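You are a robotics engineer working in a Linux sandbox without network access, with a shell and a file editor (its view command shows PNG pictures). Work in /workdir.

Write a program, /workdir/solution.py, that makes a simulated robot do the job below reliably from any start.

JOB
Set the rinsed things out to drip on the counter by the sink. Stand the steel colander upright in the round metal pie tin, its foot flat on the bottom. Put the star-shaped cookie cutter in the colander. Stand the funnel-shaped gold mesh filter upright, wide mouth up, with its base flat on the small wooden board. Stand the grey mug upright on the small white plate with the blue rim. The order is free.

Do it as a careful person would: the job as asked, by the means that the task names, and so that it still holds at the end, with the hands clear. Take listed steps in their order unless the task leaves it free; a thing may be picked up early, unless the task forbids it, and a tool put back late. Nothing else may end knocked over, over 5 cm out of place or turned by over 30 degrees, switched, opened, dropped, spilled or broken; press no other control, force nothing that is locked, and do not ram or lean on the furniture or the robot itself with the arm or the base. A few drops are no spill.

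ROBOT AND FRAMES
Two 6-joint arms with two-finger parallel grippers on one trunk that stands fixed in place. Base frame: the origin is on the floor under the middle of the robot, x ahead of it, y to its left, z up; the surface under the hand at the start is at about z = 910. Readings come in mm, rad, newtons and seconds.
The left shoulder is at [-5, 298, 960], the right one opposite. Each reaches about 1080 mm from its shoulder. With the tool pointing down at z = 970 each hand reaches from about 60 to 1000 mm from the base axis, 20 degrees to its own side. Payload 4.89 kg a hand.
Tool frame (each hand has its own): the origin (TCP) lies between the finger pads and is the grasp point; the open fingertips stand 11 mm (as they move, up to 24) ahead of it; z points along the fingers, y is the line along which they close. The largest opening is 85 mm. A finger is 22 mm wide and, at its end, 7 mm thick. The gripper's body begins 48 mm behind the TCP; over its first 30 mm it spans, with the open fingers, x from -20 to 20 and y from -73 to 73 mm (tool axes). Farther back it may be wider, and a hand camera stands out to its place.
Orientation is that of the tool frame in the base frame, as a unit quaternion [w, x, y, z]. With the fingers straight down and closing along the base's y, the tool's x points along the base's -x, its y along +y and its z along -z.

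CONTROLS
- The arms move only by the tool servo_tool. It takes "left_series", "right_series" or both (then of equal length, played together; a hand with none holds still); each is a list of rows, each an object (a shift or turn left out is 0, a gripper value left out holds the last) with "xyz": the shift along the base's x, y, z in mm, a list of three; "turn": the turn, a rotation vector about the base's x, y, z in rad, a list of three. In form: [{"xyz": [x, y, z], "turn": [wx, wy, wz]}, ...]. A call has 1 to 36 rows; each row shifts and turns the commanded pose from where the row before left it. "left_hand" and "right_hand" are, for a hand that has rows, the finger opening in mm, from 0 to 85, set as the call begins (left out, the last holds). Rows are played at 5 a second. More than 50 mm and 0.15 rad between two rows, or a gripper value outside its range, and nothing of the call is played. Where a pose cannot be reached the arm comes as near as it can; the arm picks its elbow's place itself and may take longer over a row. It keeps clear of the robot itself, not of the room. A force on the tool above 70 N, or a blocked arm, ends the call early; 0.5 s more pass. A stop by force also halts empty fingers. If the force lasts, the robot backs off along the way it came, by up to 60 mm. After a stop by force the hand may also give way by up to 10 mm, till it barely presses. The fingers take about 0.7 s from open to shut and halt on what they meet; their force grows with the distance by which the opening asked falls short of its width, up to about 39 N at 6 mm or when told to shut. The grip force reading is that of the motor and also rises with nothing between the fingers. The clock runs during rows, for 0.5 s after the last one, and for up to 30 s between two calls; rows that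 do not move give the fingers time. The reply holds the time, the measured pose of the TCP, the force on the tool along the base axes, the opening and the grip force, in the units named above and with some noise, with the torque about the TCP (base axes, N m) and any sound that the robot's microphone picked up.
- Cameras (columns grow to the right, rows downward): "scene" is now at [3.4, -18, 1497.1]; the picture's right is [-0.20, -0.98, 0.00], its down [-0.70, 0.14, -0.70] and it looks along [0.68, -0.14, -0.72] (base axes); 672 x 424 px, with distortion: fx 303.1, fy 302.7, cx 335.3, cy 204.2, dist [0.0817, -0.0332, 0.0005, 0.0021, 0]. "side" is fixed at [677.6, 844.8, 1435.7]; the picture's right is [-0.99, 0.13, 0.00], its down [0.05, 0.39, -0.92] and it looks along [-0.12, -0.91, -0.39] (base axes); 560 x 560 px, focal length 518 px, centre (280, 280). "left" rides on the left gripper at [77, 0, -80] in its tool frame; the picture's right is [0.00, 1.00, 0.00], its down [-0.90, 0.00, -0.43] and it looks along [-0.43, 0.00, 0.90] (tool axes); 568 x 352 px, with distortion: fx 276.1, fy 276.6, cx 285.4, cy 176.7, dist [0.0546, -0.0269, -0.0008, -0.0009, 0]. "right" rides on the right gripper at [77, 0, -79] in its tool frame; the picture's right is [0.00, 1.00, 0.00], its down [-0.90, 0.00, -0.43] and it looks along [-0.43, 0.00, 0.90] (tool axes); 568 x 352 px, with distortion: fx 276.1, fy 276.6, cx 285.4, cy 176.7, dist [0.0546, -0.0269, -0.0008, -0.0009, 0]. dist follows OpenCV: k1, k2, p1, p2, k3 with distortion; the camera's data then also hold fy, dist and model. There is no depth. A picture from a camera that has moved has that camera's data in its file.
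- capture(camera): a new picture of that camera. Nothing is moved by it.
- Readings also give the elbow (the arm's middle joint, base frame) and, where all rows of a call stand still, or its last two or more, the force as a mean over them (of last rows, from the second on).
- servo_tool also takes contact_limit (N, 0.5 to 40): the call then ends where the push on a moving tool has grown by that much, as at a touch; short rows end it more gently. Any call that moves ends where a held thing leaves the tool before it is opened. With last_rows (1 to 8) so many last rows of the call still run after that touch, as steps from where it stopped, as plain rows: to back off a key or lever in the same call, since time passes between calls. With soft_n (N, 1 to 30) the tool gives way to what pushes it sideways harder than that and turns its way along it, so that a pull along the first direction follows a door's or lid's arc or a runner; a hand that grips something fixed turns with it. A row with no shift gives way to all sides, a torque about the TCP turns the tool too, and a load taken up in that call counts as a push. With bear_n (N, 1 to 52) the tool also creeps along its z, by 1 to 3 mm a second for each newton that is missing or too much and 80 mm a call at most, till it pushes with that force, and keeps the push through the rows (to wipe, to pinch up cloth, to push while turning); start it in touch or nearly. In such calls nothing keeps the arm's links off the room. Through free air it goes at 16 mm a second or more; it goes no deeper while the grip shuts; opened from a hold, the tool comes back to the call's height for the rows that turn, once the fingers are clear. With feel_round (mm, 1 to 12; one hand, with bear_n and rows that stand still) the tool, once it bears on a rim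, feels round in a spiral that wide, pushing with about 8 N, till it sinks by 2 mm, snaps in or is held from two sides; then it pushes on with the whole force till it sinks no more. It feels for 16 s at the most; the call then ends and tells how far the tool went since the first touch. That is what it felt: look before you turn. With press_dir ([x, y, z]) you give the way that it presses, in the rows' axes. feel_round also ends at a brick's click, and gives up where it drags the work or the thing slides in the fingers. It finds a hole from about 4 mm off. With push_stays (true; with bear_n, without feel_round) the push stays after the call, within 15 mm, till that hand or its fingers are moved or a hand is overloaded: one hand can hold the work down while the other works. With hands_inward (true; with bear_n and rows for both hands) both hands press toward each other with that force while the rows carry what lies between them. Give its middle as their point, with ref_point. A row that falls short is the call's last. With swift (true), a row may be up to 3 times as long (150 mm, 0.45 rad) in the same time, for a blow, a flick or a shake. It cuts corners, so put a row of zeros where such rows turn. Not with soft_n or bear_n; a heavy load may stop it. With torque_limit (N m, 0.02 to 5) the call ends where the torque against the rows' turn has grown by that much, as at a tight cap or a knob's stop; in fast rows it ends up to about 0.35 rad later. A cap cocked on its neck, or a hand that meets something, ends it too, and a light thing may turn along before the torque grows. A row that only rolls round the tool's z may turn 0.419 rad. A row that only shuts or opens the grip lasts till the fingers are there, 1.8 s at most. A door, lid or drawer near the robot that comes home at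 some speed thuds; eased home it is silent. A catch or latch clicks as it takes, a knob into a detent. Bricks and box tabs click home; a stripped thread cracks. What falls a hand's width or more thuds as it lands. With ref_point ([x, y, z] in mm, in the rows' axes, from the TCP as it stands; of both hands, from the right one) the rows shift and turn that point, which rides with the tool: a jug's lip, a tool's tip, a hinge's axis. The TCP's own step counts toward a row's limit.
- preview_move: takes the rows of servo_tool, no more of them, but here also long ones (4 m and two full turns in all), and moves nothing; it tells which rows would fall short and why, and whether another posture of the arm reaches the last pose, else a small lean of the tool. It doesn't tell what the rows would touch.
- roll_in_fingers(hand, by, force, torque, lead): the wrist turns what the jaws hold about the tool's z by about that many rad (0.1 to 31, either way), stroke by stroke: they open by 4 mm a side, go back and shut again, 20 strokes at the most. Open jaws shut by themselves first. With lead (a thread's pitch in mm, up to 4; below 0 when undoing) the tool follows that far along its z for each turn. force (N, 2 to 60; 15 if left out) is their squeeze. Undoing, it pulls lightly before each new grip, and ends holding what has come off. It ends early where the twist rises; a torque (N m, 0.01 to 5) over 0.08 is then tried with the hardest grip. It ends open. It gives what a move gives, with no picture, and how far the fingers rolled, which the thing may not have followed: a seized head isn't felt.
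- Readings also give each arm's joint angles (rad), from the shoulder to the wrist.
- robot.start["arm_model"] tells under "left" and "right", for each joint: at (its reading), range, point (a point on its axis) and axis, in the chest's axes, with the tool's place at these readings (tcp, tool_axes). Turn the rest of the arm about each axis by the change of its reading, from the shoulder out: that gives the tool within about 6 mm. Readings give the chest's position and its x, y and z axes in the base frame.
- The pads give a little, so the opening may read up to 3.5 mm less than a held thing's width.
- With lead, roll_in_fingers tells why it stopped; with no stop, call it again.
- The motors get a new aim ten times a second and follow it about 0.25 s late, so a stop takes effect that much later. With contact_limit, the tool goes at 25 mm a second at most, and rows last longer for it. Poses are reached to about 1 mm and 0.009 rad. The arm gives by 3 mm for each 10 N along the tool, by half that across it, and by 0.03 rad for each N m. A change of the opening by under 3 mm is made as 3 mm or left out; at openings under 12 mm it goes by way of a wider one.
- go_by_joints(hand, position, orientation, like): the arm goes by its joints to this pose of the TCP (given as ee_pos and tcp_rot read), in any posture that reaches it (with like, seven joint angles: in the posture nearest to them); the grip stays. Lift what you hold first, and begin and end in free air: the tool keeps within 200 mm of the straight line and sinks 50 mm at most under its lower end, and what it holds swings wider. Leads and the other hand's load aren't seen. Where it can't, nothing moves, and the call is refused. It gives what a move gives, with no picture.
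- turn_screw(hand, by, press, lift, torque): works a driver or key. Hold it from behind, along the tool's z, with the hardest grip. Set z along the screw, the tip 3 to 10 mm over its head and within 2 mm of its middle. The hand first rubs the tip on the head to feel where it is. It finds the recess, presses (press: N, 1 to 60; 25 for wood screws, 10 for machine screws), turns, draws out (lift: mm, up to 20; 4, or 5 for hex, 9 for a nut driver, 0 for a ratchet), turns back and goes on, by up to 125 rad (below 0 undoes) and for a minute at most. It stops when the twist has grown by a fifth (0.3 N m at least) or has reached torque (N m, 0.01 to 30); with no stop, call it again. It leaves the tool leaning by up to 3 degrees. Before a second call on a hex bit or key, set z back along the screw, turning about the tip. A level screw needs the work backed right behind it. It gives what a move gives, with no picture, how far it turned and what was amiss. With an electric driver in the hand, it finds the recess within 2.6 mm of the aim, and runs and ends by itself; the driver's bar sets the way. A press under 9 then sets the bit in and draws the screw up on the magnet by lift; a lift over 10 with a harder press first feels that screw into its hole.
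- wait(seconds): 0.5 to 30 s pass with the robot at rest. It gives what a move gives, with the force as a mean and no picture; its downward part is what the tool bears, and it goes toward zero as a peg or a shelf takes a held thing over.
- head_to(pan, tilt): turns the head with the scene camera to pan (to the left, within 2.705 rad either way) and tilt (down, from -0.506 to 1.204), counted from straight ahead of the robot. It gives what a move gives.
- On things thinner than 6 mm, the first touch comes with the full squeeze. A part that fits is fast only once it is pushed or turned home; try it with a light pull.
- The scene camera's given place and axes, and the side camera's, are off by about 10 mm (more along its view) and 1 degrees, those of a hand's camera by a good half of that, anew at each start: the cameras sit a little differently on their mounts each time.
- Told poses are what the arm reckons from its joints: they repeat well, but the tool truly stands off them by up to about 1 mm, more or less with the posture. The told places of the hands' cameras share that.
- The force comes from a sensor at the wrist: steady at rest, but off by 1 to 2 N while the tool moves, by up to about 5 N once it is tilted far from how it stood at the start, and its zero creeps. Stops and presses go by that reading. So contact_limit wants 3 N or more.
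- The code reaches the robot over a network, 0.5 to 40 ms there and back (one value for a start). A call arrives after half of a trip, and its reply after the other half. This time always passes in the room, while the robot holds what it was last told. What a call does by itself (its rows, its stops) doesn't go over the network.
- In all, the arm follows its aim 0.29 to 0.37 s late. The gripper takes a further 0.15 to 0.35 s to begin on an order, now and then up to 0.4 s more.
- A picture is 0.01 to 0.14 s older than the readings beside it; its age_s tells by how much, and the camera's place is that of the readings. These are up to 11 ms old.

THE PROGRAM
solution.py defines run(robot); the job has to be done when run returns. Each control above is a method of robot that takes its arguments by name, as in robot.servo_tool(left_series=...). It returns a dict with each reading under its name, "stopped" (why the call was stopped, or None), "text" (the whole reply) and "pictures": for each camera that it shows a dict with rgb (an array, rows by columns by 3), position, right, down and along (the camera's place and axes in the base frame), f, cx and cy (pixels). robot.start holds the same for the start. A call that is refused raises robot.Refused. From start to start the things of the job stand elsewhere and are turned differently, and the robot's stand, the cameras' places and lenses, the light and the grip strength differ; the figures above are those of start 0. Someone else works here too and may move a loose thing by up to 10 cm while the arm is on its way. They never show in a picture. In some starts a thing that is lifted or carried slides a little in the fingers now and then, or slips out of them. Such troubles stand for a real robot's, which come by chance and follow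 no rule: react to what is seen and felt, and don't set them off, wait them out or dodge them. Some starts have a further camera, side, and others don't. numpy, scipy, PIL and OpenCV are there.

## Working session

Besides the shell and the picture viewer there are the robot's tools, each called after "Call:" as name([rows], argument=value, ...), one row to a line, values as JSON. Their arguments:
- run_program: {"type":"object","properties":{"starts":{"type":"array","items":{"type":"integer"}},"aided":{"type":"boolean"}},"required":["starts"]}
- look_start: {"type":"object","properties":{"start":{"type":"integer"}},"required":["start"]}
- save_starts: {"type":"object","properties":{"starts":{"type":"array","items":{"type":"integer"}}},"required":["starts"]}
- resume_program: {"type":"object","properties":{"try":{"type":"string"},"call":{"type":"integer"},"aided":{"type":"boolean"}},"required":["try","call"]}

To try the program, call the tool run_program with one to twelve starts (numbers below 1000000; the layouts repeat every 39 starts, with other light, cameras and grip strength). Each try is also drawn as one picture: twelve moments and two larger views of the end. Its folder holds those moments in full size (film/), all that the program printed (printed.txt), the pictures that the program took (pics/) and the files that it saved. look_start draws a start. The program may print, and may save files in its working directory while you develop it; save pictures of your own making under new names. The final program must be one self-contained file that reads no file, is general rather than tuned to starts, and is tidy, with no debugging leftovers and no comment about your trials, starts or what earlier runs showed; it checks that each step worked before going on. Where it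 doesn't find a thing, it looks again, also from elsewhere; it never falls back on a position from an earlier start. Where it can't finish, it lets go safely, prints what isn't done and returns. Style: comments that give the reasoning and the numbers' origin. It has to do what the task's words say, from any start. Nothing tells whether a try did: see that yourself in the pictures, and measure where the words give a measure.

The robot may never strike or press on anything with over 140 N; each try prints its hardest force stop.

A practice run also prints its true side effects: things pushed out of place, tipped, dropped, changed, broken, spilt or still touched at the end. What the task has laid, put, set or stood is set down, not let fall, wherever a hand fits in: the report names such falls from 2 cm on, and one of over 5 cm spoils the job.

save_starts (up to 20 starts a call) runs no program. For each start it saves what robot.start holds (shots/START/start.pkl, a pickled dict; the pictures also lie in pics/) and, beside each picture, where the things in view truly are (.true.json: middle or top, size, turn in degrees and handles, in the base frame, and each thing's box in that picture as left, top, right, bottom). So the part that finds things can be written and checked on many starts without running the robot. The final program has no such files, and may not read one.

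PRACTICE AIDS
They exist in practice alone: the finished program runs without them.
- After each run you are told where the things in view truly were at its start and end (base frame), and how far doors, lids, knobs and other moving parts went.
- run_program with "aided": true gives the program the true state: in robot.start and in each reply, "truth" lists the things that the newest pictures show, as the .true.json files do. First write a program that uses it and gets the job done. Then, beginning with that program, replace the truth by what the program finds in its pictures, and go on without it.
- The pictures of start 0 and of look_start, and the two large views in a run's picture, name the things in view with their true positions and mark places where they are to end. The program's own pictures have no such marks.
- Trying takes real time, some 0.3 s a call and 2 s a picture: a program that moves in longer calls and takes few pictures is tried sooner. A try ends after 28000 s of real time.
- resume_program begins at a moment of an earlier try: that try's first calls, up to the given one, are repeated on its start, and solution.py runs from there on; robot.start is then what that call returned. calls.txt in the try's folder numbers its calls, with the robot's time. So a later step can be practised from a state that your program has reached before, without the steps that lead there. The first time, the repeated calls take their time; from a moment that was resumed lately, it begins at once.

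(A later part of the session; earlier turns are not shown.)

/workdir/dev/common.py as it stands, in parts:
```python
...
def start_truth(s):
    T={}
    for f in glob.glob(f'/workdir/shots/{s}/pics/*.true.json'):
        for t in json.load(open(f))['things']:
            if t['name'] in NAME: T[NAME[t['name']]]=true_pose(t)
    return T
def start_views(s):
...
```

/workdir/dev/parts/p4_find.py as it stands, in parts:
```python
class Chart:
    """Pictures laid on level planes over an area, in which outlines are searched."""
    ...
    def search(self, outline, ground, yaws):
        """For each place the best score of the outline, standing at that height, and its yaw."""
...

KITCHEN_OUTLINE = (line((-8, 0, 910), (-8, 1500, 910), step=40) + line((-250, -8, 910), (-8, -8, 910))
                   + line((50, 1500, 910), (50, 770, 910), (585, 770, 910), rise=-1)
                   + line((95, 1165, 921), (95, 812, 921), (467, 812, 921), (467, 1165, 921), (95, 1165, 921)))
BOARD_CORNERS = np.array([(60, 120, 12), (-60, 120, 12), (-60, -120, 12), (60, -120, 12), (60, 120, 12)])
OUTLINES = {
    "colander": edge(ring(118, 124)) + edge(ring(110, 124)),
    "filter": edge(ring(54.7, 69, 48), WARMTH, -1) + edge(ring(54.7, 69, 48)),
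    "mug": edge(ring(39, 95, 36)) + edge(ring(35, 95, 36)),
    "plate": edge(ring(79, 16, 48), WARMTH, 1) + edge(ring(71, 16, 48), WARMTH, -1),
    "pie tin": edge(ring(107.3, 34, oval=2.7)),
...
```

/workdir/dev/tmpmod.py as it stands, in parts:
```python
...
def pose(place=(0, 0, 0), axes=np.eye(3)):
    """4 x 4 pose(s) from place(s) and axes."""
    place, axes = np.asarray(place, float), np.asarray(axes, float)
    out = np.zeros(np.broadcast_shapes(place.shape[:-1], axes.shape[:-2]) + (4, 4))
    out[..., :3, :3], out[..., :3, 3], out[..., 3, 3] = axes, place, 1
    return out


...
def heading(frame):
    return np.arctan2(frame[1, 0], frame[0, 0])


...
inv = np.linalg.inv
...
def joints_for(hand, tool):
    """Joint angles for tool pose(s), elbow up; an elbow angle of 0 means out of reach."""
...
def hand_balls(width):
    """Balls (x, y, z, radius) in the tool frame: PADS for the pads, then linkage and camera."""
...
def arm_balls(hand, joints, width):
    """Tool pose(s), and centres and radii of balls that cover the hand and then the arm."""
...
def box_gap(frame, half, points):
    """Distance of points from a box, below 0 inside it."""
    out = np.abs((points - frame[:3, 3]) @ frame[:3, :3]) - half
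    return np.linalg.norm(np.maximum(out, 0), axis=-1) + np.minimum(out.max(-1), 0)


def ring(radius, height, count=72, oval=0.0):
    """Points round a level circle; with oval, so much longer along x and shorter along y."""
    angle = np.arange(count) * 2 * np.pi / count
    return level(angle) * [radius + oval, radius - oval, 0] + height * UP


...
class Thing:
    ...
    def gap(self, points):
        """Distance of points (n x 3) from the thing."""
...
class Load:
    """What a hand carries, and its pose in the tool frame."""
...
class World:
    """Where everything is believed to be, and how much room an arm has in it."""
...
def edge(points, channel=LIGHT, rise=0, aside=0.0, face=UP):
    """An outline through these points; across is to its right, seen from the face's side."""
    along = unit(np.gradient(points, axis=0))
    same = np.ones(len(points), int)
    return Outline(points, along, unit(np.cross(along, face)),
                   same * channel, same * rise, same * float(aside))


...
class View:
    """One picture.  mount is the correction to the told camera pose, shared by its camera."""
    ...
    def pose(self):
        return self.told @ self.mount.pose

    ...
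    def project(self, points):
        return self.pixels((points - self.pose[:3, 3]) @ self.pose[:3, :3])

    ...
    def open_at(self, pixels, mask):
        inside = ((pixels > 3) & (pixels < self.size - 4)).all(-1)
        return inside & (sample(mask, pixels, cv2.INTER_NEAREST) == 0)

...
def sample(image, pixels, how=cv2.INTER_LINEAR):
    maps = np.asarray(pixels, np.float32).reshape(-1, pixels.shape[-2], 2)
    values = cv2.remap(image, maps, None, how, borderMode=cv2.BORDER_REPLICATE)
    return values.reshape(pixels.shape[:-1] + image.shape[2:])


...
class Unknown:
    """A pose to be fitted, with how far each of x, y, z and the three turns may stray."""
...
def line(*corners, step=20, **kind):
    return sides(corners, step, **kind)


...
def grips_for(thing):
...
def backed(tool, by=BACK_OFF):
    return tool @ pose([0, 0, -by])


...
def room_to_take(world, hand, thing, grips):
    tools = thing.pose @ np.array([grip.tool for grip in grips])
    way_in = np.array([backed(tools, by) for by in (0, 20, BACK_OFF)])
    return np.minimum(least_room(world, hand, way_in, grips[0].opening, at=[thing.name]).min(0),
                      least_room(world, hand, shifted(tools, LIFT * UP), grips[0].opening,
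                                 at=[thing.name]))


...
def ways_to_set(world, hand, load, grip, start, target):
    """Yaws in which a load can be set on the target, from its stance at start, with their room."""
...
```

```bash
cd /workdir; cat dev/common.py dev/base.py dev/t_plan.py dev/t_kit.py dev/build.sh; cat dev/vis.py dev/mont.py; ls shots/0 shots/0/pics; cat shots/0/pics/000_scene.true.json | head -80
```

```text
from vis import *
from base import quat_to_R
import tmpmod as M, time, os
np.set_printoptions(precision=1,suppress=True,linewidth=200)
NAME={'colander':'colander','pie tin':'pie tin','star cookie cutter':'cutter','mesh filter cone':'filter','small board':'board','grey mug':'mug','side plate':'plate'}
def true_pose(t):
    c=np.array(t['centre'],float); y=np.radians(t['yaw']); n=NAME[t['name']]
    if n=='mug':
        h=np.array(t['handles'][0])-c; y=np.arctan2(h[1],h[0]); c=c-19.5*M.level(y)
    c[2]=t['foot_top_z'][0]
    return M.pose(c,M.yawed(y))
def start_truth(s):
    T={}
    for f in glob.glob(f'/workdir/shots/{s}/pics/*.true.json'):
        for t in json.load(open(f))['things']:
            if t['name'] in NAME: T[NAME[t['name']]]=true_pose(t)
    return T
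def start_views(s):
    st=pickle.load(open(f'/workdir/shots/{s}/start.pkl','rb')); V=[]
    cache=f'/workdir/dev/cache/m{s}.pkl'; C=pickle.load(open(cache,'rb')) if os.path.exists(cache) else {}
    for h in ('left','right'):
        m=M.Unknown(np.eye(4),(3,3,7,.011,.011,.011))
        v=M.View(st['pictures'][h],m,M.pose(st[h+'_ee_pos'],quat_to_R(st[h+'_tcp_rot'])),st[h+'_width'])
        if h in C: m.pose=C[h]
        else: M.fit_mount(v); C[h]=m.pose
        b=M.hand_balls(v.width); b=b[b[:,0]<40]; v.paint_balls(v.blocked,M.apply(v.tool,b[:,:3]),b[:,3]); v.blocked=cv2.dilate(v.blocked,np.ones((9,9)))
        v.rgb=st['pictures'][h]['rgb']; V.append(v)
    os.makedirs('/workdir/dev/cache',exist_ok=True); pickle.dump(C,open(cache,'wb'))
    return V
def draw(im,v,o,T,s=1,col=(0,255,0),mask=None):
    px=v.trace(o,T)[0]
    if mask is not None: px=px[v.open_at(px,mask)]
    for u in px: cv2.circle(im,(int((u[0]+.5)*s),int((u[1]+.5)*s)),0 if s<2 else 1,col,-1)
import numpy as np, cv2, pickle, time
from scipy.spatial.transform import Rotation as Rot
SIDE={'left':-1.0,'right':1.0}
def unit(v):
    v=np.asarray(v,float); return v/np.linalg.norm(v,axis=-1,keepdims=True)
def quat_to_R(q): return Rot.from_quat([q[1],q[2],q[3],q[0]]).as_matrix()
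def ik(hand,p,R):
    s=SIDE[hand]; p=np.asarray(p,float)
    z=R[...,2]; base=np.array([60,-420*s,960.])
    W=p-242*z; d=W-base
    rho=np.hypot(d[...,0],d[...,1])
    psi=np.arctan2(d[...,1],d[...,0])-s*np.arcsin(np.clip(134/rho,-1,1))
    f=np.stack([np.cos(psi),np.sin(psi),0*psi],-1); n=np.stack([-np.sin(psi),np.cos(psi),0*psi],-1)
    u=unit(np.cross(z,n))
    w1=d-100*u
    a=(w1*f).sum(-1); h=w1[...,2]
    c=(a*a+h*h-425**2-392**2)/(2*425*392)
    q3=np.arccos(np.clip(c,-1,1))
    q2=np.arctan2(a,h)-np.arctan2(392*np.sin(q3),425+392*np.cos(q3))
    phi=np.arctan2(-u[...,2],(u*f).sum(-1))
    q4=q2+q3-phi
    q5=np.arccos(np.clip((z*n).sum(-1)*s,-1,1))
    q6=s*np.arctan2(-(R[...,1]*u).sum(-1)*-1,-(R[...,0]*u).sum(-1))
    return np.stack([s*psi,q2,q3,q4,q5,q6],-1)
def tool_R(az,tilt,roll):
    """fingers lean by tilt from straight down toward azimuth az; roll 0: camera on the trailing (under) side"""
    R0=np.diag([-1.,1,-1])
    return (Rot.from_euler('z',az)*Rot.from_euler('y',-tilt)).as_matrix()@R0@Rot.from_euler('z',roll).as_matrix()
class Bot:
    def __init__(s,robot): s.r=robot; s.st=robot.start; s.shots=[]
    def pose(s,h): return np.array(s.st[h+'_ee_pos'],float),quat_to_R(s.st[h+'_tcp_rot'])
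    def move(s,h,p=None,R=None,step=40,astep=0.12,**kw):
        p0,R0=s.pose(h)
        p=p0 if p is None else np.asarray(p,float); R=R0 if R is None else R
        w=Rot.from_matrix(R@R0.T).as_rotvec(); d=p-p0
        n=max(1,int(np.ceil(max(np.linalg.norm(d)/step,np.linalg.norm(w)/astep))))
        rows=[{'xyz':(d/n).tolist(),'turn':(w/n).tolist()}]*n
        while rows:
            t=time.time()
            s.st=s.r.servo_tool(**{h+'_series':rows[:36]},**kw); rows=rows[36:]
            if s.st['stopped']: break
        p1,R1=s.pose(h)
        print('move',h,np.round(p),'err',np.round(p1-p,1),round(np.linalg.norm(Rot.from_matrix(R@R1.T).as_rotvec()),3),'F',s.st[h+'_contact_force'],'w',s.st[h+'_width'],s.st['stopped'],list(s.st.get('pictures',{})),'t',s.st['t'],'real %.1f'%(time.time()-t))
        return s.st
    def shot(s,cam,tag=''):
        t=time.time()
        r=s.r.capture(camera=cam); p=dict(r['pictures'][cam]); p['cam']=cam; p['tag']=tag; p['truth']=r.get('truth')
        if cam in SIDE: p['tcp']=s.pose(cam); p['width']=s.st[cam+'_width']
        s.shots.append(p); print('shot',len(s.shots)-1,cam,tag,'real %.1f'%(time.time()-t)); return p
    def save(s): pickle.dump(s.shots,open('shots.pkl','wb'))
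from common import *
kit=pickle.load(open('dev/kit.pkl','rb'))
OFF={s:np.round((k[:2,3]-[322,-604]-[8,0])/50)*50 for s,k in kit.items()}; OFF[7]=np.array([0,-400.]); OFF[8]=np.array([0,0.])
pickle.dump(OFF,open('dev/off.pkl','wb'))
def world(s):
    w=M.World(); w.kitchen=M.pose(np.r_[OFF[s]+[322,-604],0])
    for n,T in start_truth(s).items(): w.things[n].pose=T
    return w
JOBS={'mug':'plate','filter':'board','colander':'pie tin','cutter':'colander'}
if __name__=='__main__':
  for s in eval(sys.argv[1]):
    if s==3: continue
    w=world(s); out=[]; t0=time.time()
    for stage in (0,1):
        for a,b in JOBS.items():
            if stage and a=='colander': continue
            p=M.plan_job(w,w.things[a],w.things[b])
            if p is None: out.append(f'{a[:3]} NONE'); continue
            T=w.things[a].pose@p.grip.tool
            out.append(f"{a[:3]} {p.hand[0]} r{p.room:.0f} w{p.worth:.0f} t{180-np.degrees(M.lean(T)):.0f}")
        w.things['colander'].pose=M.pose(M.seat(w.things['pie tin'])[0],w.things['colander'].pose[:3,:3]); out.append('||')
    print(s,OFF[s],' | '.join(out),'%.0fs'%(time.time()-t0),flush=True)
from common import *
out={};ims=[]
for s in range(40):
    if s==3: continue
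    V=start_views(s); t0=time.time()
    ch=M.Chart(V,lambda v,h:v.blocked,np.eye(4),(0,1100,-1300,1200),4.0)
    sc,T=ch.best(M.KITCHEN_OUTLINE,0,np.radians(np.arange(-6,6.1,1)))
    k=M.Unknown(T,(8,8,0,0,0,.02)); M.fit([M.Sighting(v,k,M.KITCHEN_OUTLINE,v.blocked) for v in V],[k])
    print(s,'%.2f'%sc,k.pose[:2,3]-[322,-604],'%.1f'%np.degrees(M.heading(k.pose)),end=' | ' if s%4 else '\n'); out[s]=k.pose
    if s in (0,28,37):
        for v in V:
            im=bright(v.rgb).copy(); im[v.blocked>0,2]//=2; draw(im,v,M.KITCHEN_OUTLINE,k.pose); ims.append(im)
pickle.dump(out,open('dev/kit.pkl','wb')); mont(ims[::2]+ims[1::2],'dev/m1.png',3,1); print(time.time()-t0)
#!/bin/bash
cd /workdir; cat dev/parts/p[0-9]*.py > dev/tmpmod.py
import sys; sys.path.insert(0,'/workdir/dev')
import numpy as np, cv2, pickle, json, glob
from mont import mont
def camR(p): return np.array([p['right'],p['down'],p['along']],float)
def K(p): return np.array([[p['f'],0,p['cx']],[0,p.get('fy',p['f']),p['cy']],[0,0,1.]])
def dist(p): return np.array(p.get('dist',np.zeros(5)),float)
def proj(p,X):
    X=np.asarray(X,float); c=(X.reshape(-1,3)-p['position'])@camR(p).T
    uv,_=cv2.projectPoints(c,np.zeros(3),np.zeros(3),K(p),dist(p)); uv=uv.reshape(-1,2)
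    bad=(c[:,2]<5)|(np.hypot(c[:,0],c[:,1])>1.5*c[:,2]); uv[bad]=np.nan
    return uv.reshape(X.shape[:-1]+(2,))
def ray(p,uv):
    n=cv2.undistortPoints(np.array(uv,float).reshape(-1,1,2),K(p),dist(p)).reshape(-1,2)
    d=np.c_[n,np.ones(len(n))]@camR(p); return d/np.linalg.norm(d,axis=1,keepdims=True)
def hit(p,uv,val,ax=2):
    d=ray(p,uv); o=np.array(p['position'],float); return o+d*((val-o[ax])/d[:,ax])[:,None]
def tri(obs):
    A=np.zeros((3,3));b=np.zeros(3)
    for p,uv in obs:
        d=ray(p,uv)[0];M=np.eye(3)-np.outer(d,d);A+=M;b+=M@np.array(p['position'],float)
    X=np.linalg.solve(A,b); return X,[np.round(proj(p,X)-uv,1) for p,uv in obs]
def bright(rgb,g=0.6):
    return (255*(rgb[...,::-1]/255.)**g).astype(np.uint8)
def grid(im,step=50):
    im=im.copy()
    for x in range(0,im.shape[1],step): cv2.line(im,(x,0),(x,5),(0,255,0)); cv2.putText(im,str(x),(x+1,im.shape[0]-3),0,0.3,(0,255,0))
    for y in range(0,im.shape[0],step): cv2.line(im,(0,y),(5,y),(0,255,0)); cv2.putText(im,str(y),(im.shape[1]-22,y+3),0,0.3,(0,255,0))
    return im
def polyline(im,p,X,col=(0,255,0),s=1,closed=False,sub=1):
    X=np.asarray(X,float)
    if closed: X=np.vstack([X,X[:1]])
    if sub>1: X=np.vstack([np.linspace(a,b,sub) for a,b in zip(X[:-1],X[1:])])
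    uv=(proj(p,X)+0.5)*s-0.5
    for a,b in zip(uv[:-1],uv[1:]):
        if np.isfinite(a).all() and np.isfinite(b).all(): cv2.line(im,tuple((a*16).astype(int).tolist()),tuple((b*16).astype(int).tolist()),col,1,cv2.LINE_AA,4)
import cv2,sys,numpy as np
def mont(files,out,cols=3,scale=1.0,labels=None):
    ims=[]
    for i,f in enumerate(files):
        im=cv2.imread(f) if isinstance(f,str) else f.copy()
        if scale!=1: im=cv2.resize(im,None,fx=scale,fy=scale,interpolation=cv2.INTER_AREA if scale<1 else cv2.INTER_CUBIC)
        l=labels[i] if labels else (f[-32:] if isinstance(f,str) else '')
        cv2.putText(im,str(l),(4,14),0,0.45,(0,255,255),1)
        ims.append(im)
    h=max(i.shape[0] for i in ims); w=max(i.shape[1] for i in ims)
    rows=(len(ims)+cols-1)//cols
    M=np.zeros((rows*h,cols*w,3),np.uint8)
    for k,im in enumerate(ims): M[k//cols*h:k//cols*h+im.shape[0],k%cols*w:k%cols*w+im.shape[1]]=im
    cv2.imwrite(out,M)
if __name__=='__main__':
    mont(sys.argv[4:],sys.argv[1],int(sys.argv[2]),float(sys.argv[3]))
shots/0:
pics
start.pkl

shots/0/pics:
000_left.json
000_left.png
000_left.true.json
000_right.json
000_right.png
000_right.true.json
000_scene.json
000_scene.png
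000_scene.true.json
000_side.json
000_side.png
000_side.true.json
{"time_s": 0.0, "things": [{"name": "mesh filter cone", "centre": [720.0, -169.0, 945.0], "size": [112.0, 107.0, 69.0], "yaw": -91.0, "tilt": 0, "foot_top_z": [910.0, 979.0], "box": [317, 136, 355, 169]}, {"name": "small board", "centre": [754.0, -344.0, 916.0], "size": [120.0, 240.0, 12.0], "yaw": 67.0, "tilt": 0, "foot_top_z": [910.0, 922.0], "box": [364, 127, 409, 177]}, {"name": "colander", "centre": [445.0, -13.0, 972.0], "size": [300.0, 236.0, 125.0], "yaw": 51.0, "tilt": 0, "foot_top_z": [910.0, 1035.0], "handles": [[537.0, 102.0, 1031.0], [353.0, -128.0, 1031.0]], "box": [226, 172, 357, 267]}, {"name": "pie tin", "centre": [490.0, -370.0, 927.0], "size": [220.0, 209.0, 34.0], "yaw": -90.0, "tilt": 0, "foot_top_z": [910.0, 944.0], "box": [387, 172, 477, 235]}, {"name": "star cookie cutter", "centre": [780.0, -504.0, 920.0], "size": [55.0, 58.0, 20.0], "yaw": 143.0, "tilt": 0, "foot_top_z": [910.0, 930.0], "box": [422, 130, 441, 145]}, {"name": "grey mug", "centre": [859.0, 283.0, 969.0], "size": [117.0, 78.0, 95.0], "yaw": -103.0, "tilt": 0, "foot_top_z": [921.0, 1016.0], "handles": [[847.0, 233.0, 975.0]], "box": [150, 117, 199, 159]}, {"name": "side plate", "centre": [792.0, 7.0, 918.0], "size": [163.0, 163.0, 17.0], "yaw": -109.0, "tilt": 0, "foot_top_z": [910.0, 927.0], "box": [246, 137, 305, 173]}]}
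```

View /workdir/start0/pics/000_scene.png

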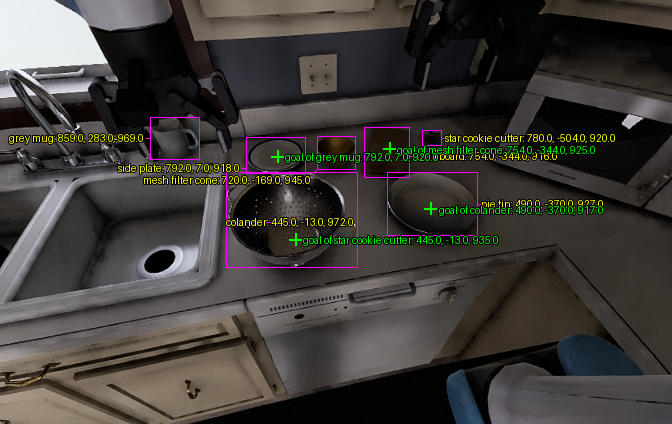

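View /workdir/start0/pics/000_side.png

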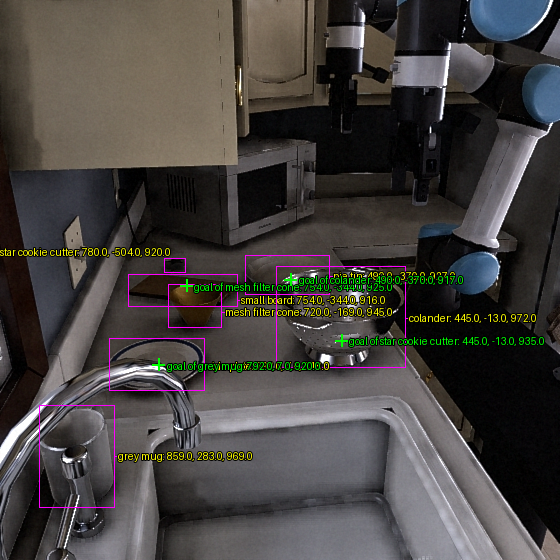

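```bash
cd /workdir; bash dev/build.sh; cat > dev/t_lay.py <<'EOF'
from common import *
OFF=pickle.load(open('dev/off.pkl','rb'))
for s in range(39):
    if s==3: continue
    T=start_truth(s); k=OFF[s]+[322,-604]
    print(s,OFF[s].astype(int),' '.join(f"{n[:3]}({T[n][0,3]-k[0]:.0f},{T[n][1,3]-k[1]:.0f}"+(f",{np.degrees(M.heading(T[n])):.0f}" if n in('mug','colander') else '')+")" if n in T else n[:3]+'?' for n in ['colander','pie tin','cutter','filter','board','mug','plate']))
EOF
python dev/t_lay.py
```

```text
0 [0 0] col(123,591,51) pie(168,234) cut(458,100) fil(398,435) boa(432,260) mug(542,906,-103) pla(470,611)
1 [50  0] col(151,577,-175) pie(142,254) cut(319,260) fil(484,298) boa(499,62) mug(529,804,110) pla(438,621)
2 [50  0] col(116,672,-3) pie(133,263) cut(221,59) fil(501,456) boa(407,196) mug(529,808,110) pla(430,647)
4 [  0 -50] col(161,591,-170) pie(195,256) cut(113,58) fil(443,388) boa(511,105) mug(529,803,110) pla(476,557)
5 [ 50 -50] col(130,601,118) pie(87,176) cut(490,66) fil(378,434) boa(418,194) mug(529,817,110) pla(499,601)
6 [50  0] col(128,569,110) pie(153,242) cut(268,71) fil(378,434) boa(448,242) mug(538,897,-139) pla(417,637)
7 [   0 -400] col(142,538,171) pie(168,234) cut(364,55) fil(449,434) boa(378,234) mug(542,900,180) pla(498,673)
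8 [0 0] col(143,647,-96) pie(102,329) cut(357,58) fil(440,443) boa(421,229) mug(507,830,-94) pla(465,625)
9 [-50   0] col(154,587,101) pie(85,222) cut(345,57) fil(421,431) boa(435,236) mug(538,853,178) pla(472,617)
10 [0 0] col(126,500,-79) pie(106,145) cut(340,58) fil(402,426) boa(448,263) mug(529,825,110) pla(489,640)
11 [0 0] col(220,480,-95) pie(105,68) cut(453,75) fil(451,383) boa(480,193) mug(529,833,110) pla(493,637)
12 [0 0] col(132,517,176) pie(85,245) cut(189,52) fil(397,452) boa(379,158) mug(529,819,110) pla(415,648)
13 [  0 -50] col(126,612,-94) pie(167,177) cut(354,60) fil(378,434) boa(509,129) mug(529,817,110) pla(431,626)
14 [  50 -150] col(154,616,-83) pie(168,234) cut(68,64) fil(420,453) boa(445,188) mug(523,841,80) pla(423,652)
15 [50  0] col(135,589,75) pie(107,168) cut(403,268) fil(378,434) boa(483,58) mug(529,821,111) pla(423,588)
16 [0 0] col(103,573,-91) pie(168,234) cut(268,71) fil(455,435) boa(437,97) mug(503,886,-90) pla(430,618)
17 [ 100 -250] col(129,575,120) pie(94,252) cut(275,164) fil(468,447) boa(455,125) mug(529,855,110) pla(463,653)
18 [0 0] col(118,599,-90) pie(168,234) cut(463,61) fil(386,451) boa(485,295) mug(506,871,-1) pla(501,632)
19 [-50   0] col(143,593,110) pie(92,252) cut(233,57) fil(464,463) boa(499,200) mug(531,861,-120) pla(494,616)
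20 [  50 -150] col(107,632,-1) pie(96,266) cut(76,81) fil(315,386) boa(380,116) mug(537,843,110) pla(418,638)
21 [0 0] col(133,517,7) pie(168,234) cut(268,71) fil(472,445) boa(458,122) mug(529,809,110) pla(501,639)
22 [0 0] col(132,638,-98) pie(126,169) cut(507,123) fil(363,459) boa(356,107) mug(529,810,110) pla(456,626)
23 [  0 -50] col(105,584,-102) pie(160,272) cut(156,62) fil(469,345) boa(452,107) mug(542,843,110) pla(510,622)
24 [0 0] col(155,588,-89) pie(96,141) cut(291,63) fil(399,468) boa(439,251) mug(511,874,80) pla(409,633)
25 [0 0] col(134,613,-116) pie(85,223) cut(274,90) fil(401,475) boa(456,90) mug(543,872,165) pla(506,649)
26 [  0 -50] col(124,652,-91) pie(88,225) cut(269,224) fil(405,418) boa(447,168) mug(514,913,-79) pla(428,664)
27 [ 50 -50] col(186,578,105) pie(72,66) cut(416,64) fil(517,290) boa(378,234) mug(529,807,110) pla(496,581)
28 [ 150 -450] col(145,534,-8) pie(152,265) cut(220,58) fil(378,434) boa(413,224) mug(523,876,106) pla(495,658)
29 [ 100 -100] col(172,625,-86) pie(142,256) cut(152,70) fil(406,431) boa(411,90) mug(529,808,110) pla(417,636)
30 [50  0] col(128,541,77) pie(144,141) cut(491,66) fil(378,434) boa(378,234) mug(540,876,140) pla(453,605)
31 [50  0] col(121,569,122) pie(80,215) cut(299,164) fil(414,418) boa(452,185) mug(529,802,110) pla(474,620)
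32 [-50   0] col(127,613,167) pie(155,264) cut(239,57) fil(389,390) boa(397,157) mug(529,808,110) pla(473,559)
33 [  0 -50] col(107,579,73) pie(118,257) cut(234,57) fil(381,383) boa(466,180) mug(536,869,-107) pla(445,646)
34 [-50   0] col(145,559,-10) pie(79,273) cut(362,63) fil(420,444) boa(437,249) mug(529,820,110) pla(408,614)
35 [0 0] col(132,592,-167) pie(89,258) cut(263,204) fil(374,369) boa(429,139) mug(517,855,-106) pla(502,564)
36 [-50   0] col(122,514,-172) pie(168,234) cut(164,69) fil(406,421) boa(452,209) mug(529,843,110) pla(442,640)
37 [50  0] col(109,567,172) pie(201,243) cut(151,58) fil(390,450) boa(476,212) mug(511,862,-50) pla(393,671)
38 [0 0] col(107,579,-99) pie(199,274) cut(75,97) fil(411,424) boa(518,163) mug(499,899,-2) pla(397,675)
```

```bash
cd /workdir; cat > dev/t_dbg.py <<'EOF'
from common import *
OFF=pickle.load(open('dev/off.pkl','rb'))
def world(s):
    w=M.World(); w.kitchen=M.pose(np.r_[OFF[s]+[322,-604],0])
    for n,T in start_truth(s).items(): w.things[n].pose=T
    return w
w=world(0); th=w.things['mug']; tg=w.things['plate']
grips=M.grips_for(th); start=np.r_[th.place,M.heading(th.pose)]
for hand in ('left','right'):
    room=M.room_to_take(w,hand,th,grips)
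    for i in np.argsort(-room)[:25]:
        T=th.pose@grips[i].tool
        st,sp,se=M.ways_to_set(w,hand,M.Load(th,M.inv(grips[i].tool)),grips[i],start,tg)
        print(hand,'%.1f'%room[i],T[:3,3]-th.place,'z',np.round(T[:3,2]*100),'x',np.round(T[:3,0]*100),'q',np.round(M.joints_for(hand,T)*10),'set %.1f'%sp.max())
EOF
python dev/t_dbg.py
```

```text
left 2.1 [-31.6  17.8 103. ] z [ 50.  53. -68.] x [-47. -49. -73.] q [ 1.  6. 14. 26. 22.  8.] set 44.3
left 2.1 [-31.6  17.8 103. ] z [ 50.  53. -68.] x [47. 49. 73.] q [  1.   6.  14.  26.  22. -24.] set 28.5
left 1.6 [-30.4  18.9 100.4] z [ 45.  48. -75.] x [52. 55. 66.] q [  1.   6.  14.  25.  21. -23.] set 9.8
left 1.6 [-30.4  18.9 100.4] z [ 45.  48. -75.] x [-52. -55. -66.] q [ 1.  6. 14. 25. 21.  8.] set 21.5
left -1.4 [-36.3  -0.4 103. ] z [ 17.  71. -68.] x [16. 66. 73.] q [  2.   7.  10.  18.  24. -16.] set 28.5
left -1.4 [-36.3  -0.4 103. ] z [ 17.  71. -68.] x [-16. -66. -73.] q [ 2.  7. 10. 18. 24. 15.] set 44.3
left -1.4 [-35.1   9.  103. ] z [ 35.  64. -68.] x [-33. -60. -73.] q [ 2.  7. 13. 23. 23. 11.] set 44.3
left -1.4 [-35.1   9.  103. ] z [ 35.  64. -68.] x [33. 60. 73.] q [  2.   7.  13.  23.  23. -20.] set 28.5
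left -1.4 [ 19.4 -30.6 103. ] z [ 50.  53. -68.] x [-47. -49. -73.] q [ 2.  7. 12. 24. 22.  8.] set 38.3
left -3.5 [-29.4  19.9  97.8] z [ 39.  42. -82.] x [56. 59. 57.] q [  1.   6.  13.  23.  20. -23.] set -14.7
left -3.5 [-29.4  19.9  97.8] z [ 39.  42. -82.] x [-56. -59. -57.] q [ 1.  6. 13. 23. 20.  8.] set 12.8
left -5.0 [-25.9  25.4 103. ] z [ 62.  38. -68.] x [-58. -36. -73.] q [ 1.  6. 15. 28. 20.  5.] set 44.3
left -5.0 [-25.9  25.4 103. ] z [ 62.  38. -68.] x [58. 36. 73.] q [  1.   6.  15.  28.  20. -27.] set 28.5
left -5.2 [-24.4  26.1 100.4] z [ 56.  34. -75.] x [-64. -39. -66.] q [ 1.  5. 15. 27. 20.  5.] set 21.5
left -5.2 [-24.4  26.1 100.4] z [ 56.  34. -75.] x [64. 39. 66.] q [  1.   5.  15.  27.  20. -27.] set 9.8
left -10.2 [-23.2  26.8  97.8] z [ 49.  30. -82.] x [-70. -43. -57.] q [ 0.  6. 14. 25. 19.  5.] set 12.8
left -10.8 [-23.2  26.8  97.8] z [ 49.  30. -82.] x [70. 43. 57.] q [  0.   6.  14.  25.  19. -26.] set -14.7
left -11.2 [-18.5  31.2 103. ] z [ 70.  21. -68.] x [65. 19. 73.] q [  0.   5.  16.  29.  18. -29.] set 28.5
left -11.2 [-18.5  31.2 103. ] z [ 70.  21. -68.] x [-65. -19. -73.] q [ 0.  5. 16. 29. 18.  2.] set 44.3
left -11.6 [-35.    4.6  93.5] z [ 10.  41. -91.] x [-21. -88. -42.] q [ 1.  7. 10. 18. 20. 14.] set -23.4
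left -11.6 [-35.    4.6  93.5] z [ 10.  41. -91.] x [21. 88. 42.] q [  1.   7.  10.  18.  20. -17.] set -29.2
left -11.8 [-16.9  31.5 100.4] z [ 63.  19. -75.] x [-72. -21. -66.] q [-0.  5. 15. 28. 18.  2.] set 21.5
left -11.8 [-16.9  31.5 100.4] z [ 63.  19. -75.] x [72. 21. 66.] q [ -0.   5.  15.  28.  18. -29.] set 9.8
left -12.5 [-15.5  31.9  97.8] z [ 55.  16. -82.] x [-79. -23. -57.] q [-0.  5. 15. 26. 17.  2.] set 12.8
left -16.5 [ -8.1  34.8 100.4] z [ 66.   2. -75.] x [-75.  -2. -66.] q [-1.  5. 16. 28. 15. -0.] set 21.5
right -inf [ 21.5 -28.   93.5] z [-36. -22. -91.] x [ 77.  47. -42.] q [  6.  13.   0.   9.  16. -31.] set -29.2
right -inf [ 21.5 -28.   93.5] z [-36. -22. -91.] x [-77. -47.  42.] q [ 6. 13.  0.  9. 16.  0.] set -29.2
right -inf [ 26.2 -24.9  92.4] z [   0.    0. -100.] x [69. 73.  0.] q [ 6. 13.  0. 13. 16. 29.] set -53.4
right -inf [ 26.2 -24.9  92.4] z [   0.    0. -100.] x [-69. -73.   0.] q [ 6. 13.  0. 13. 16. -2.] set -53.4
right -inf [ 22.9 -26.9  93.5] z [ 29.  31. -91.] x [62. 66. 42.] q [ 6. 13.  0. 17. 15. 29.] set -29.2
right -inf [ 22.9 -26.9  93.5] z [ 29.  31. -91.] x [-62. -66. -42.] q [ 6. 13.  0. 17. 15. -2.] set -29.2
right -inf [ 28.1 -21.5  93.5] z [-29. -31. -91.] x [ 62.  66. -42.] q [ 6. 13.  0.  9. 17. 29.] set -29.2
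right -inf [ 28.1 -21.5  93.5] z [-29. -31. -91.] x [-62. -66.  42.] q [ 6. 13.  0.  9. 17. -2.] set -29.2
right -inf [ 21.4 -28.3  97.8] z [ 39.  42. -82.] x [56. 59. 57.] q [ 5. 13.  0. 19. 14. 29.] set -10.0
right -inf [ 21.4 -28.3  97.8] z [ 39.  42. -82.] x [-56. -59. -57.] q [ 5. 13.  0. 19. 14. -2.] set -7.9
right -inf [ 29.4 -19.9  97.8] z [-39. -42. -82.] x [ 56.  59. -57.] q [ 6. 13.  0.  7. 17. 30.] set -0.2
right -inf [ 29.4 -19.9  97.8] z [-39. -42. -82.] x [-56. -59.  57.] q [ 6. 13.  0.  7. 17. -2.] set -0.2
right -inf [ 20.5 -29.3 100.4] z [ 45.  48. -75.] x [52. 55. 66.] q [ 5. 14.  0. 21. 14. 29.] set -17.7
right -inf [ 20.5 -29.3 100.4] z [ 45.  48. -75.] x [-52. -55. -66.] q [ 5. 14.  0. 21. 14. -2.] set 10.1
right -inf [ 30.4 -18.9 100.4] z [-45. -48. -75.] x [ 52.  55. -66.] q [ 6. 13.  0.  6. 17. 30.] set 18.1
right -inf [ 30.4 -18.9 100.4] z [-45. -48. -75.] x [-52. -55.  66.] q [ 6. 13.  0.  6. 17. -2.] set 18.1
right -inf [ 19.4 -30.6 103. ] z [ 50.  53. -68.] x [47. 49. 73.] q [ 5. 14.  0. 22. 14. 29.] set 11.6
right -inf [ 19.4 -30.6 103. ] z [ 50.  53. -68.] x [-47. -49. -73.] q [ 5. 14.  0. 22. 14. -2.] set 30.1
right -inf [ 31.6 -17.8 103. ] z [-50. -53. -68.] x [ 47.  49. -73.] q [ 6. 13.  0.  5. 17. 30.] set 38.5
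right -inf [ 31.6 -17.8 103. ] z [-50. -53. -68.] x [-47. -49.  73.] q [ 6. 13.  0.  5. 17. -1.] set 38.5
right -inf [ 31.8 -17.3  92.4] z [   0.    0. -100.] x [48. 88.  0.] q [ 6. 13.  0. 13. 16. 26.] set -53.4
right -inf [ 31.8 -17.3  92.4] z [   0.    0. -100.] x [-48. -88.   0.] q [ 6. 13.  0. 13. 16. -5.] set -53.4
right -inf [ 29.1 -20.   93.5] z [ 20.  37. -91.] x [43. 80. 42.] q [ 5. 13.  0. 17. 13. 26.] set -29.2
right -inf [ 29.1 -20.   93.5] z [ 20.  37. -91.] x [-43. -80. -42.] q [ 5. 13.  0. 17. 13. -5.] set -29.2
right -inf [ 32.7 -13.5  93.5] z [-20. -37. -91.] x [ 43.  80. -42.] q [ 6. 13.  0.  9. 18. 27.] set -29.2
```

```bash
cd /workdir; cat >> dev/common.py <<'EOF'
OFF=pickle.load(open('/workdir/dev/off.pkl','rb'))
def world(s):
    w=M.World(); w.kitchen=M.pose(np.r_[OFF[s]+[322,-604],0])
    for n,T in start_truth(s).items(): w.things[n].pose=T
    return w
def why(w,hand,tool,width):
    q=M.joints_for(hand,tool); _,c,r=M.arm_balls(hand,q,width); out=[]
    for i,(f,h) in enumerate(M.FURNITURE+M.WORKTOPS):
        g=M.box_gap(w.kitchen@f,h,c)-r; out.append((g.min(),f'F{i}',g.argmin()))
    for n,t in w.things.items():
        g=(t.gap(c)-r)[M.PADS:]; out.append((g.min(),n,g.argmin()+M.PADS))
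    return ' '.join(f'{n}:b{b}:{g:.0f}' for g,n,b in sorted(out)[:3])
EOF
cat > dev/t_dbg.py <<'EOF'
from common import *
w=world(0); th=w.things['mug']; tg=w.things['plate']
grips=M.grips_for(th); start=np.r_[th.place,M.heading(th.pose)]
print(len(M.hand_balls(30)))
for hand in ('left',):
    room=M.room_to_take(w,hand,th,grips)
    for i in np.argsort(-room)[:16]:
        T=th.pose@grips[i].tool
        print(hand,'%.1f'%room[i],T[:3,3]-th.place,'z',np.round(T[:3,2]*100),why(w,hand,T,34),'|',why(w,hand,M.backed(T),34))
EOF
python dev/t_dbg.py; python - <<'EOF'
import pickle
S=pickle.load(open('/workdir/runs/004_start0/shots.pkl','rb'))
print([(i,p['cam'],p['tag']) for i,p in enumerate(S)])
S=pickle.load(open('/workdir/runs/003_start0/shots.pkl','rb'))
print([(i,p['cam'],p['tag']) for i,p in enumerate(S)])
EOF
```

```text
54
left 2.1 [-31.6  17.8 103. ] z [ 50.  53. -68.] F13:b12:2 mug:b31:7 F11:b72:26 | F1:b79:7 F2:b79:39 F13:b12:48
left 2.1 [-31.6  17.8 103. ] z [ 50.  53. -68.] F13:b8:2 mug:b37:7 F9:b53:17 | F1:b79:7 F2:b79:39 F13:b8:48
left 1.6 [-30.4  18.9 100.4] z [ 45.  48. -75.] F13:b8:2 mug:b37:7 F9:b53:7 | F1:b79:6 F2:b79:35 F9:b53:35
left 1.6 [-30.4  18.9 100.4] z [ 45.  48. -75.] F13:b12:2 mug:b31:7 F11:b72:12 | F1:b79:6 F2:b79:35 F13:b12:43
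left -1.4 [-36.3  -0.4 103. ] z [ 17.  71. -68.] mug:b37:7 F9:b53:18 F13:b8:29 | F1:b79:-1 F9:b47:1 F2:b79:26
left -1.4 [-36.3  -0.4 103. ] z [ 17.  71. -68.] mug:b31:7 F9:b29:27 F13:b12:29 | F1:b79:-1 F9:b29:1 F2:b79:26
left -1.4 [-35.1   9.  103. ] z [ 35.  64. -68.] mug:b31:7 F13:b12:14 F9:b29:33 | F1:b79:-1 F2:b79:26 F9:b29:29
left -1.4 [-35.1   9.  103. ] z [ 35.  64. -68.] mug:b37:7 F13:b8:14 F9:b53:19 | F1:b79:-1 F2:b79:26 F9:b47:29
left -1.4 [ 19.4 -30.6 103. ] z [ 50.  53. -68.] mug:b43:7 F9:b84:9 F0:b0:18 | F1:b79:-1 F9:b29:4 F2:b79:26
left -3.5 [-29.4  19.9  97.8] z [ 39.  42. -82.] F11:b72:-3 F9:b53:-3 F13:b8:1 | F1:b79:19 F9:b53:21 F11:b72:26
left -3.5 [-29.4  19.9  97.8] z [ 39.  42. -82.] F11:b72:-3 F13:b12:1 mug:b31:8 | F1:b79:19 F11:b72:26 F9:b28:37
left -5.0 [-25.9  25.4 103. ] z [ 62.  38. -68.] F13:b12:-5 mug:b31:7 F11:b72:16 | F13:b12:33 F1:b79:49 mug:b30:52
left -5.0 [-25.9  25.4 103. ] z [ 62.  38. -68.] F13:b8:-5 mug:b37:7 F9:b53:14 | F13:b8:33 F1:b79:49 mug:b36:52
left -5.2 [-24.4  26.1 100.4] z [ 56.  34. -75.] F13:b12:-5 F11:b72:4 mug:b31:7 | F13:b12:29 F11:b72:39 mug:b30:52
left -5.2 [-24.4  26.1 100.4] z [ 56.  34. -75.] F13:b8:-5 F9:b53:2 F11:b72:4 | F13:b8:29 F9:b53:36 F11:b72:39
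left -10.2 [-23.2  26.8  97.8] z [ 49.  30. -82.] F11:b72:-10 F13:b12:-5 mug:b31:8 | F11:b72:20 F13:b12:25 F9:b26:50
[(0, 'left', 'colander side'), (1, 'right', 'filter side'), (2, 'right', 'pre'), (3, 'right', 'held'), (4, 'side', 'held'), (5, 'right', 'pre'), (6, 'right', 'held'), (7, 'side', 'held'), (8, 'right', 'pre'), (9, 'right', 'held'), (10, 'side', 'held'), (11, 'left', 'mug side'), (12, 'left', 'plate side')]
[(0, 'left', 'L0'), (1, 'left', 'L1'), (2, 'left', 'L2'), (3, 'left', 'L3'), (4, 'left', 'L4'), (5, 'right', 'R0'), (6, 'right', 'R1'), (7, 'right', 'R2'), (8, 'right', 'R3'), (9, 'right', 'R4'), (10, 'right', 'R5'), (11, 'right', 'R6'), (12, 'right', 'R7'), (13, 'right', 'R8'), (14, 'right', 'R9'), (15, 'right', 'R10'), (16, 'right', 'R11'), (17, 'left', 'L5'), (18, 'scene', ''), (19, 'side', '')]
```

```bash
cd /workdir; cat > dev/t_avg.py <<'EOF'
from common import *
st=2.0
x,y=np.meshgrid(np.arange(-300,700,st),np.arange(-400,1700,st),indexing='ij')
out=[]
for cams in (['scene'],['left','right']):
    S=np.zeros(x.shape);N=np.zeros(x.shape)
    for s in OFF:
        P=pickle.load(open(f'shots/{s}/start.pkl','rb'))['pictures']
        V=start_views(s) if len(cams)>1 else [M.View(P['scene'],M.Unknown(np.eye(4)))]
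        for v in V:
            px=v.project(np.dstack([x+322+OFF[s][0],y-604+OFF[s][1],0*x+915]))
            ok=v.open_at(px,v.blocked); L=M.sample(v.channels[...,0],px); L=L-np.median(v.channels[...,0])
            S+=L*ok;N+=ok
    A=S/np.maximum(N,1); im=np.clip(128+A*110,0,255).astype(np.uint8)[::-1,::-1]; im=cv2.cvtColor(im,cv2.COLOR_GRAY2BGR)
    for yy in range(-400,1700,100): u=int((1700-yy)/st); cv2.line(im,(u,0),(u,6),(0,255,0)); cv2.putText(im,str(yy),(u-10,16),0,.3,(0,255,0))
    for xx in range(-300,700,100): u=int((700-xx)/st); cv2.line(im,(0,u),(6,u),(0,255,0)); cv2.putText(im,str(xx),(8,u+3),0,.3,(0,255,0))
    out.append(im)
cv2.imwrite('dev/m1.png',np.vstack(out))
EOF
python dev/t_avg.py
```

```text
(no output)
```

View /workdir/dev/m1.png

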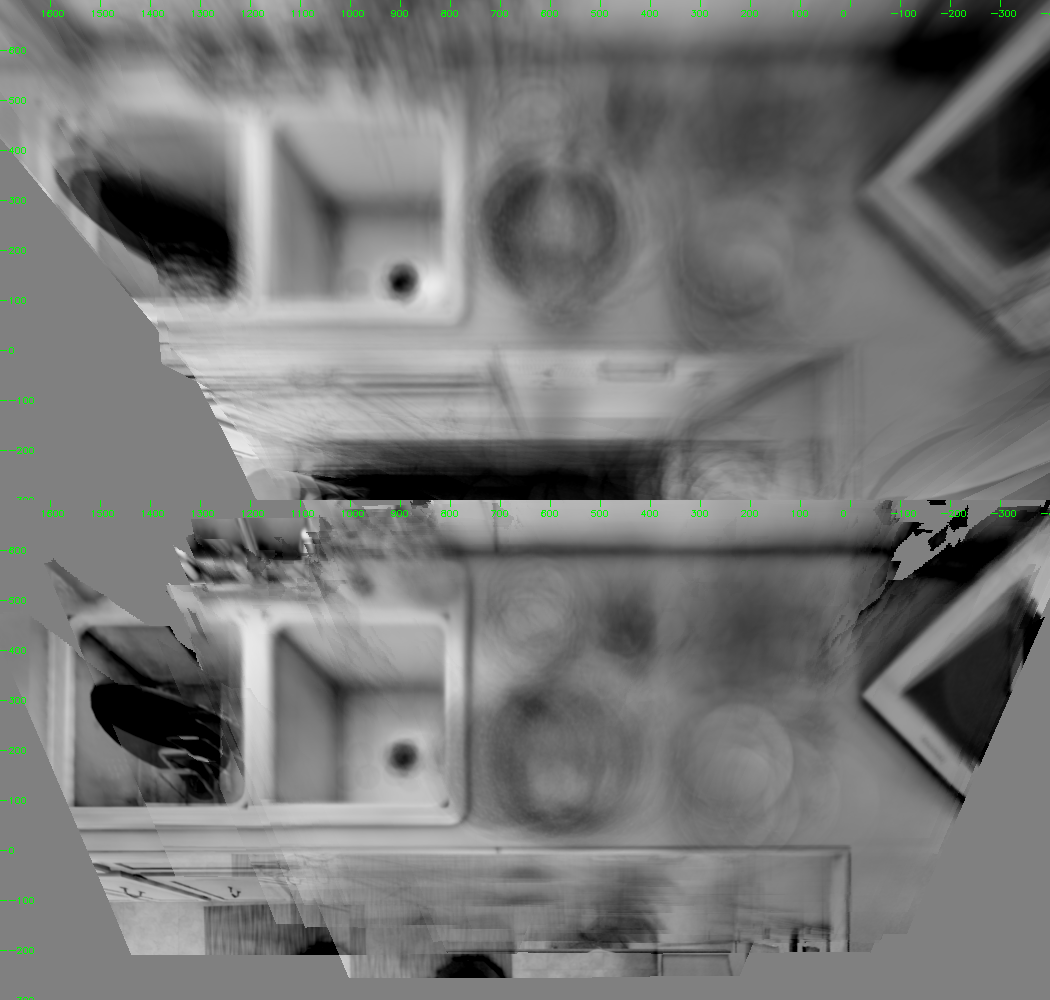

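```bash
cd /workdir; python - <<'EOF'
import re
p='dev/parts/p4_find.py'; s=open(p).read()
a=s.index('KITCHEN_OUTLINE ='); b=s.index('BOARD_CORNERS =')
s=s[:a]+'''KITCHEN_OUTLINE = (
    line((-8, 0, 910), (-8, 1500, 910), step=40) + line((-250, -8, 910), (-8, -8, 910))
    + line((50, 1500, 910), (50, 770, 910), (585, 770, 910), rise=-1)
    + line((95, 1165, 921), (95, 812, 921), (467, 812, 921), (467, 1165, 921), (95, 1165, 921))
    + line((95, 1215, 921), (467, 1215, 921), rise=1)
    + line((590, 700, 910), (590, 0, 910), rise=1, step=30)
    + line((90, -235, 910), (305, -22, 910), rise=1, step=12)
    + edge(ring(32, 740, 24) + [274, 980, 0], rise=1))
'''+s[b:]
open(p,'w').write(s)
EOF
bash dev/build.sh; cat > dev/t_kit.py <<'EOF'
from common import *
from scipy import ndimage
ims=[]
for s in OFF:
    V=start_views(s); t0=time.time()
    P=pickle.load(open(f'shots/{s}/start.pkl','rb'))['pictures']
    V.append(M.View(P['scene'],M.Unknown(np.eye(4),(7,7,12,.018,.018,.018)))); V[2].rgb=P['scene']['rgb']
    tot=0; res=[]
    for v in V:
        ch=M.Chart([v],lambda v,h:v.blocked,np.eye(4),(0,1200,-1500,1200),5.0)
        sc,yaw=ch.search(M.KITCHEN_OUTLINE,0,np.radians([-2,0,2]))
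        c=np.unravel_index(sc.argmax(),sc.shape); res.append((sc.max(),ch.places[c][:2]-[322,-604]-OFF[s]))
        tot=tot+ndimage.maximum_filter(sc,7)
    tot=ndimage.gaussian_filter(tot,1.5)
    c=np.unravel_index(tot.argmax(),tot.shape); p=ch.places[c][:2]
    sec=np.where(np.linalg.norm(ch.places[...,:2]-p,axis=-1)>70,tot,0).max()
    print(s,'%.2f %.2f'%(tot.max(),sec),p-[322,-604]-OFF[s],' '.join('%.2f %s'%r for r in res),'%.1fs'%(time.time()-t0))
EOF
python dev/t_kit.py
```

```text
0 0.74 0.42 [ 8. -6.] 0.28 [ 3. -6.] 0.17 [ 8. -1.] 0.29 [18. -1.] 0.4s
1 0.85 0.49 [ 3. -1.] 0.23 [-7. -1.] 0.29 [13. -1.] 0.33 [-2. -1.] 0.4s
2 0.68 0.38 [8. 9.] 0.20 [ 3. -1.] 0.22 [8. 4.] 0.28 [53.  4.] 0.4s
4 0.76 0.43 [8. 4.] 0.26 [-2. -1.] 0.20 [ 3. -1.] 0.31 [18. 14.] 0.4s
5 0.76 0.49 [13.  4.] 0.29 [ 3. -1.] 0.22 [ 3. -1.] 0.31 [38.  4.] 0.4s
6 0.69 0.44 [13. -6.] 0.31 [13.  9.] 0.18 [ 3. -6.] 0.24 [ 13. -26.] 0.4s
7 0.81 0.49 [-12.   4.] 0.29 [ -2. -11.] 0.24 [-2.  4.] 0.32 [-32.   9.] 0.4s
8 0.66 0.40 [-12. -11.] 0.25 [  3. -11.] 0.15 [-17. -26.] 0.28 [-22.  -1.] 0.4s
9 0.74 0.42 [3. 4.] 0.27 [ 8. -1.] 0.18 [ 3. -1.] 0.29 [-7.  4.] 0.4s
10 0.73 0.40 [13. -6.] 0.28 [ 8. -1.] 0.23 [ 3. -6.] 0.25 [ 33. -21.] 0.4s
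11 0.81 0.45 [ 3. -6.] 0.31 [-2.  4.] 0.24 [-2. -1.] 0.28 [ 13. -16.] 0.4s
12 0.82 0.53 [-2. -1.] 0.31 [-2.  4.] 0.23 [ 3. -1.] 0.30 [-12.  -1.] 0.4s
13 0.72 0.47 [13.  4.] 0.28 [-2. -1.] 0.18 [ 8. -6.] 0.32 [43. 14.] 0.4s
14 0.81 0.40 [ 3. -6.] 0.31 [ 3. -1.] 0.19 [  8. -11.] 0.32 [3. 4.] 0.4s
15 0.86 0.45 [ 8. -1.] 0.28 [ 8. -6.] 0.24 [ 8. -1.] 0.35 [8. 9.] 0.4s
16 0.80 0.41 [8. 4.] 0.28 [-2.  4.] 0.23 [23.  9.] 0.31 [ 8. -1.] 0.4s
17 0.90 0.52 [ 8. 49.] 0.31 [-7. 44.] 0.25 [ 8. 54.] 0.36 [18. 54.] 0.4s
18 0.78 0.41 [18. -6.] 0.28 [13. -1.] 0.23 [13.  4.] 0.29 [ 28. -21.] 0.4s
19 0.75 0.41 [ 8. -1.] 0.26 [-2. -1.] 0.21 [13. -6.] 0.29 [13. -6.] 0.4s
20 0.70 0.44 [ 3. -6.] 0.26 [-2. -6.] 0.16 [ -7. -16.] 0.28 [ 8. -6.] 0.4s
21 0.75 0.41 [ 8. -1.] 0.28 [ 3. -1.] 0.20 [-32. -36.] 0.33 [13.  4.] 0.4s
22 0.79 0.45 [13. -1.] 0.30 [-2. -1.] 0.24 [13. -1.] 0.28 [33. -6.] 0.4s
23 0.72 0.37 [ 8. -6.] 0.27 [-2. -1.] 0.18 [ -7. -21.] 0.29 [ 23. -16.] 0.4s
24 0.75 0.38 [13. -6.] 0.23 [-2. -1.] 0.22 [13. -6.] 0.31 [23. -1.] 0.4s
25 0.74 0.40 [ 8. -6.] 0.30 [ 3. -1.] 0.16 [ 523. -756.] 0.31 [ 13. -16.] 0.4s
26 0.66 0.42 [ 3. -6.] 0.33 [ 3. -1.] 0.17 [  8. -11.] 0.23 [-52. -36.] 0.4s
27 0.74 0.51 [23. -6.] 0.28 [ 33. -11.] 0.21 [18.  9.] 0.26 [33. -6.] 0.4s
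28 0.77 0.48 [ 3. -6.] 0.28 [-2. -6.] 0.25 [ 3. -1.] 0.25 [  8. -16.] 0.4s
29 0.84 0.40 [ 3. -6.] 0.30 [ 3. -6.] 0.18 [13. -1.] 0.36 [  3. -11.] 0.4s
30 0.73 0.40 [13. -6.] 0.27 [ 8. -1.] 0.22 [  8. -11.] 0.26 [28. -6.] 0.4s
31 0.90 0.56 [ 3. -1.] 0.28 [ 3. -1.] 0.31 [8. 4.] 0.33 [-7. -1.] 0.4s
32 0.68 0.36 [ 8. -6.] 0.25 [-2.  4.] 0.18 [ -2. -11.] 0.31 [ 53. -26.] 0.4s
33 0.82 0.44 [ 8. -1.] 0.29 [3. 4.] 0.18 [ 8. -6.] 0.36 [13.  4.] 0.4s
34 0.86 0.43 [ 8. -1.] 0.23 [-2. -1.] 0.29 [13. -6.] 0.35 [13.  4.] 0.4s
35 0.77 0.42 [3. 4.] 0.26 [ 3. -1.] 0.21 [18. -1.] 0.33 [-7.  9.] 0.4s
36 0.80 0.36 [ 3. -1.] 0.27 [ 3. -1.] 0.20 [8. 4.] 0.33 [3. 4.] 0.4s
37 0.77 0.44 [ 8. -1.] 0.30 [-2. -1.] 0.20 [13. -1.] 0.29 [18.  4.] 0.4s
38 0.69 0.40 [ 8. -1.] 0.25 [-2.  4.] 0.22 [28.  9.] 0.26 [ 48. -31.] 0.4s
39 0.66 0.45 [ 3. -6.] 0.28 [ 3. -1.] 0.16 [ -7. -16.] 0.24 [-37. -46.] 0.4s
```

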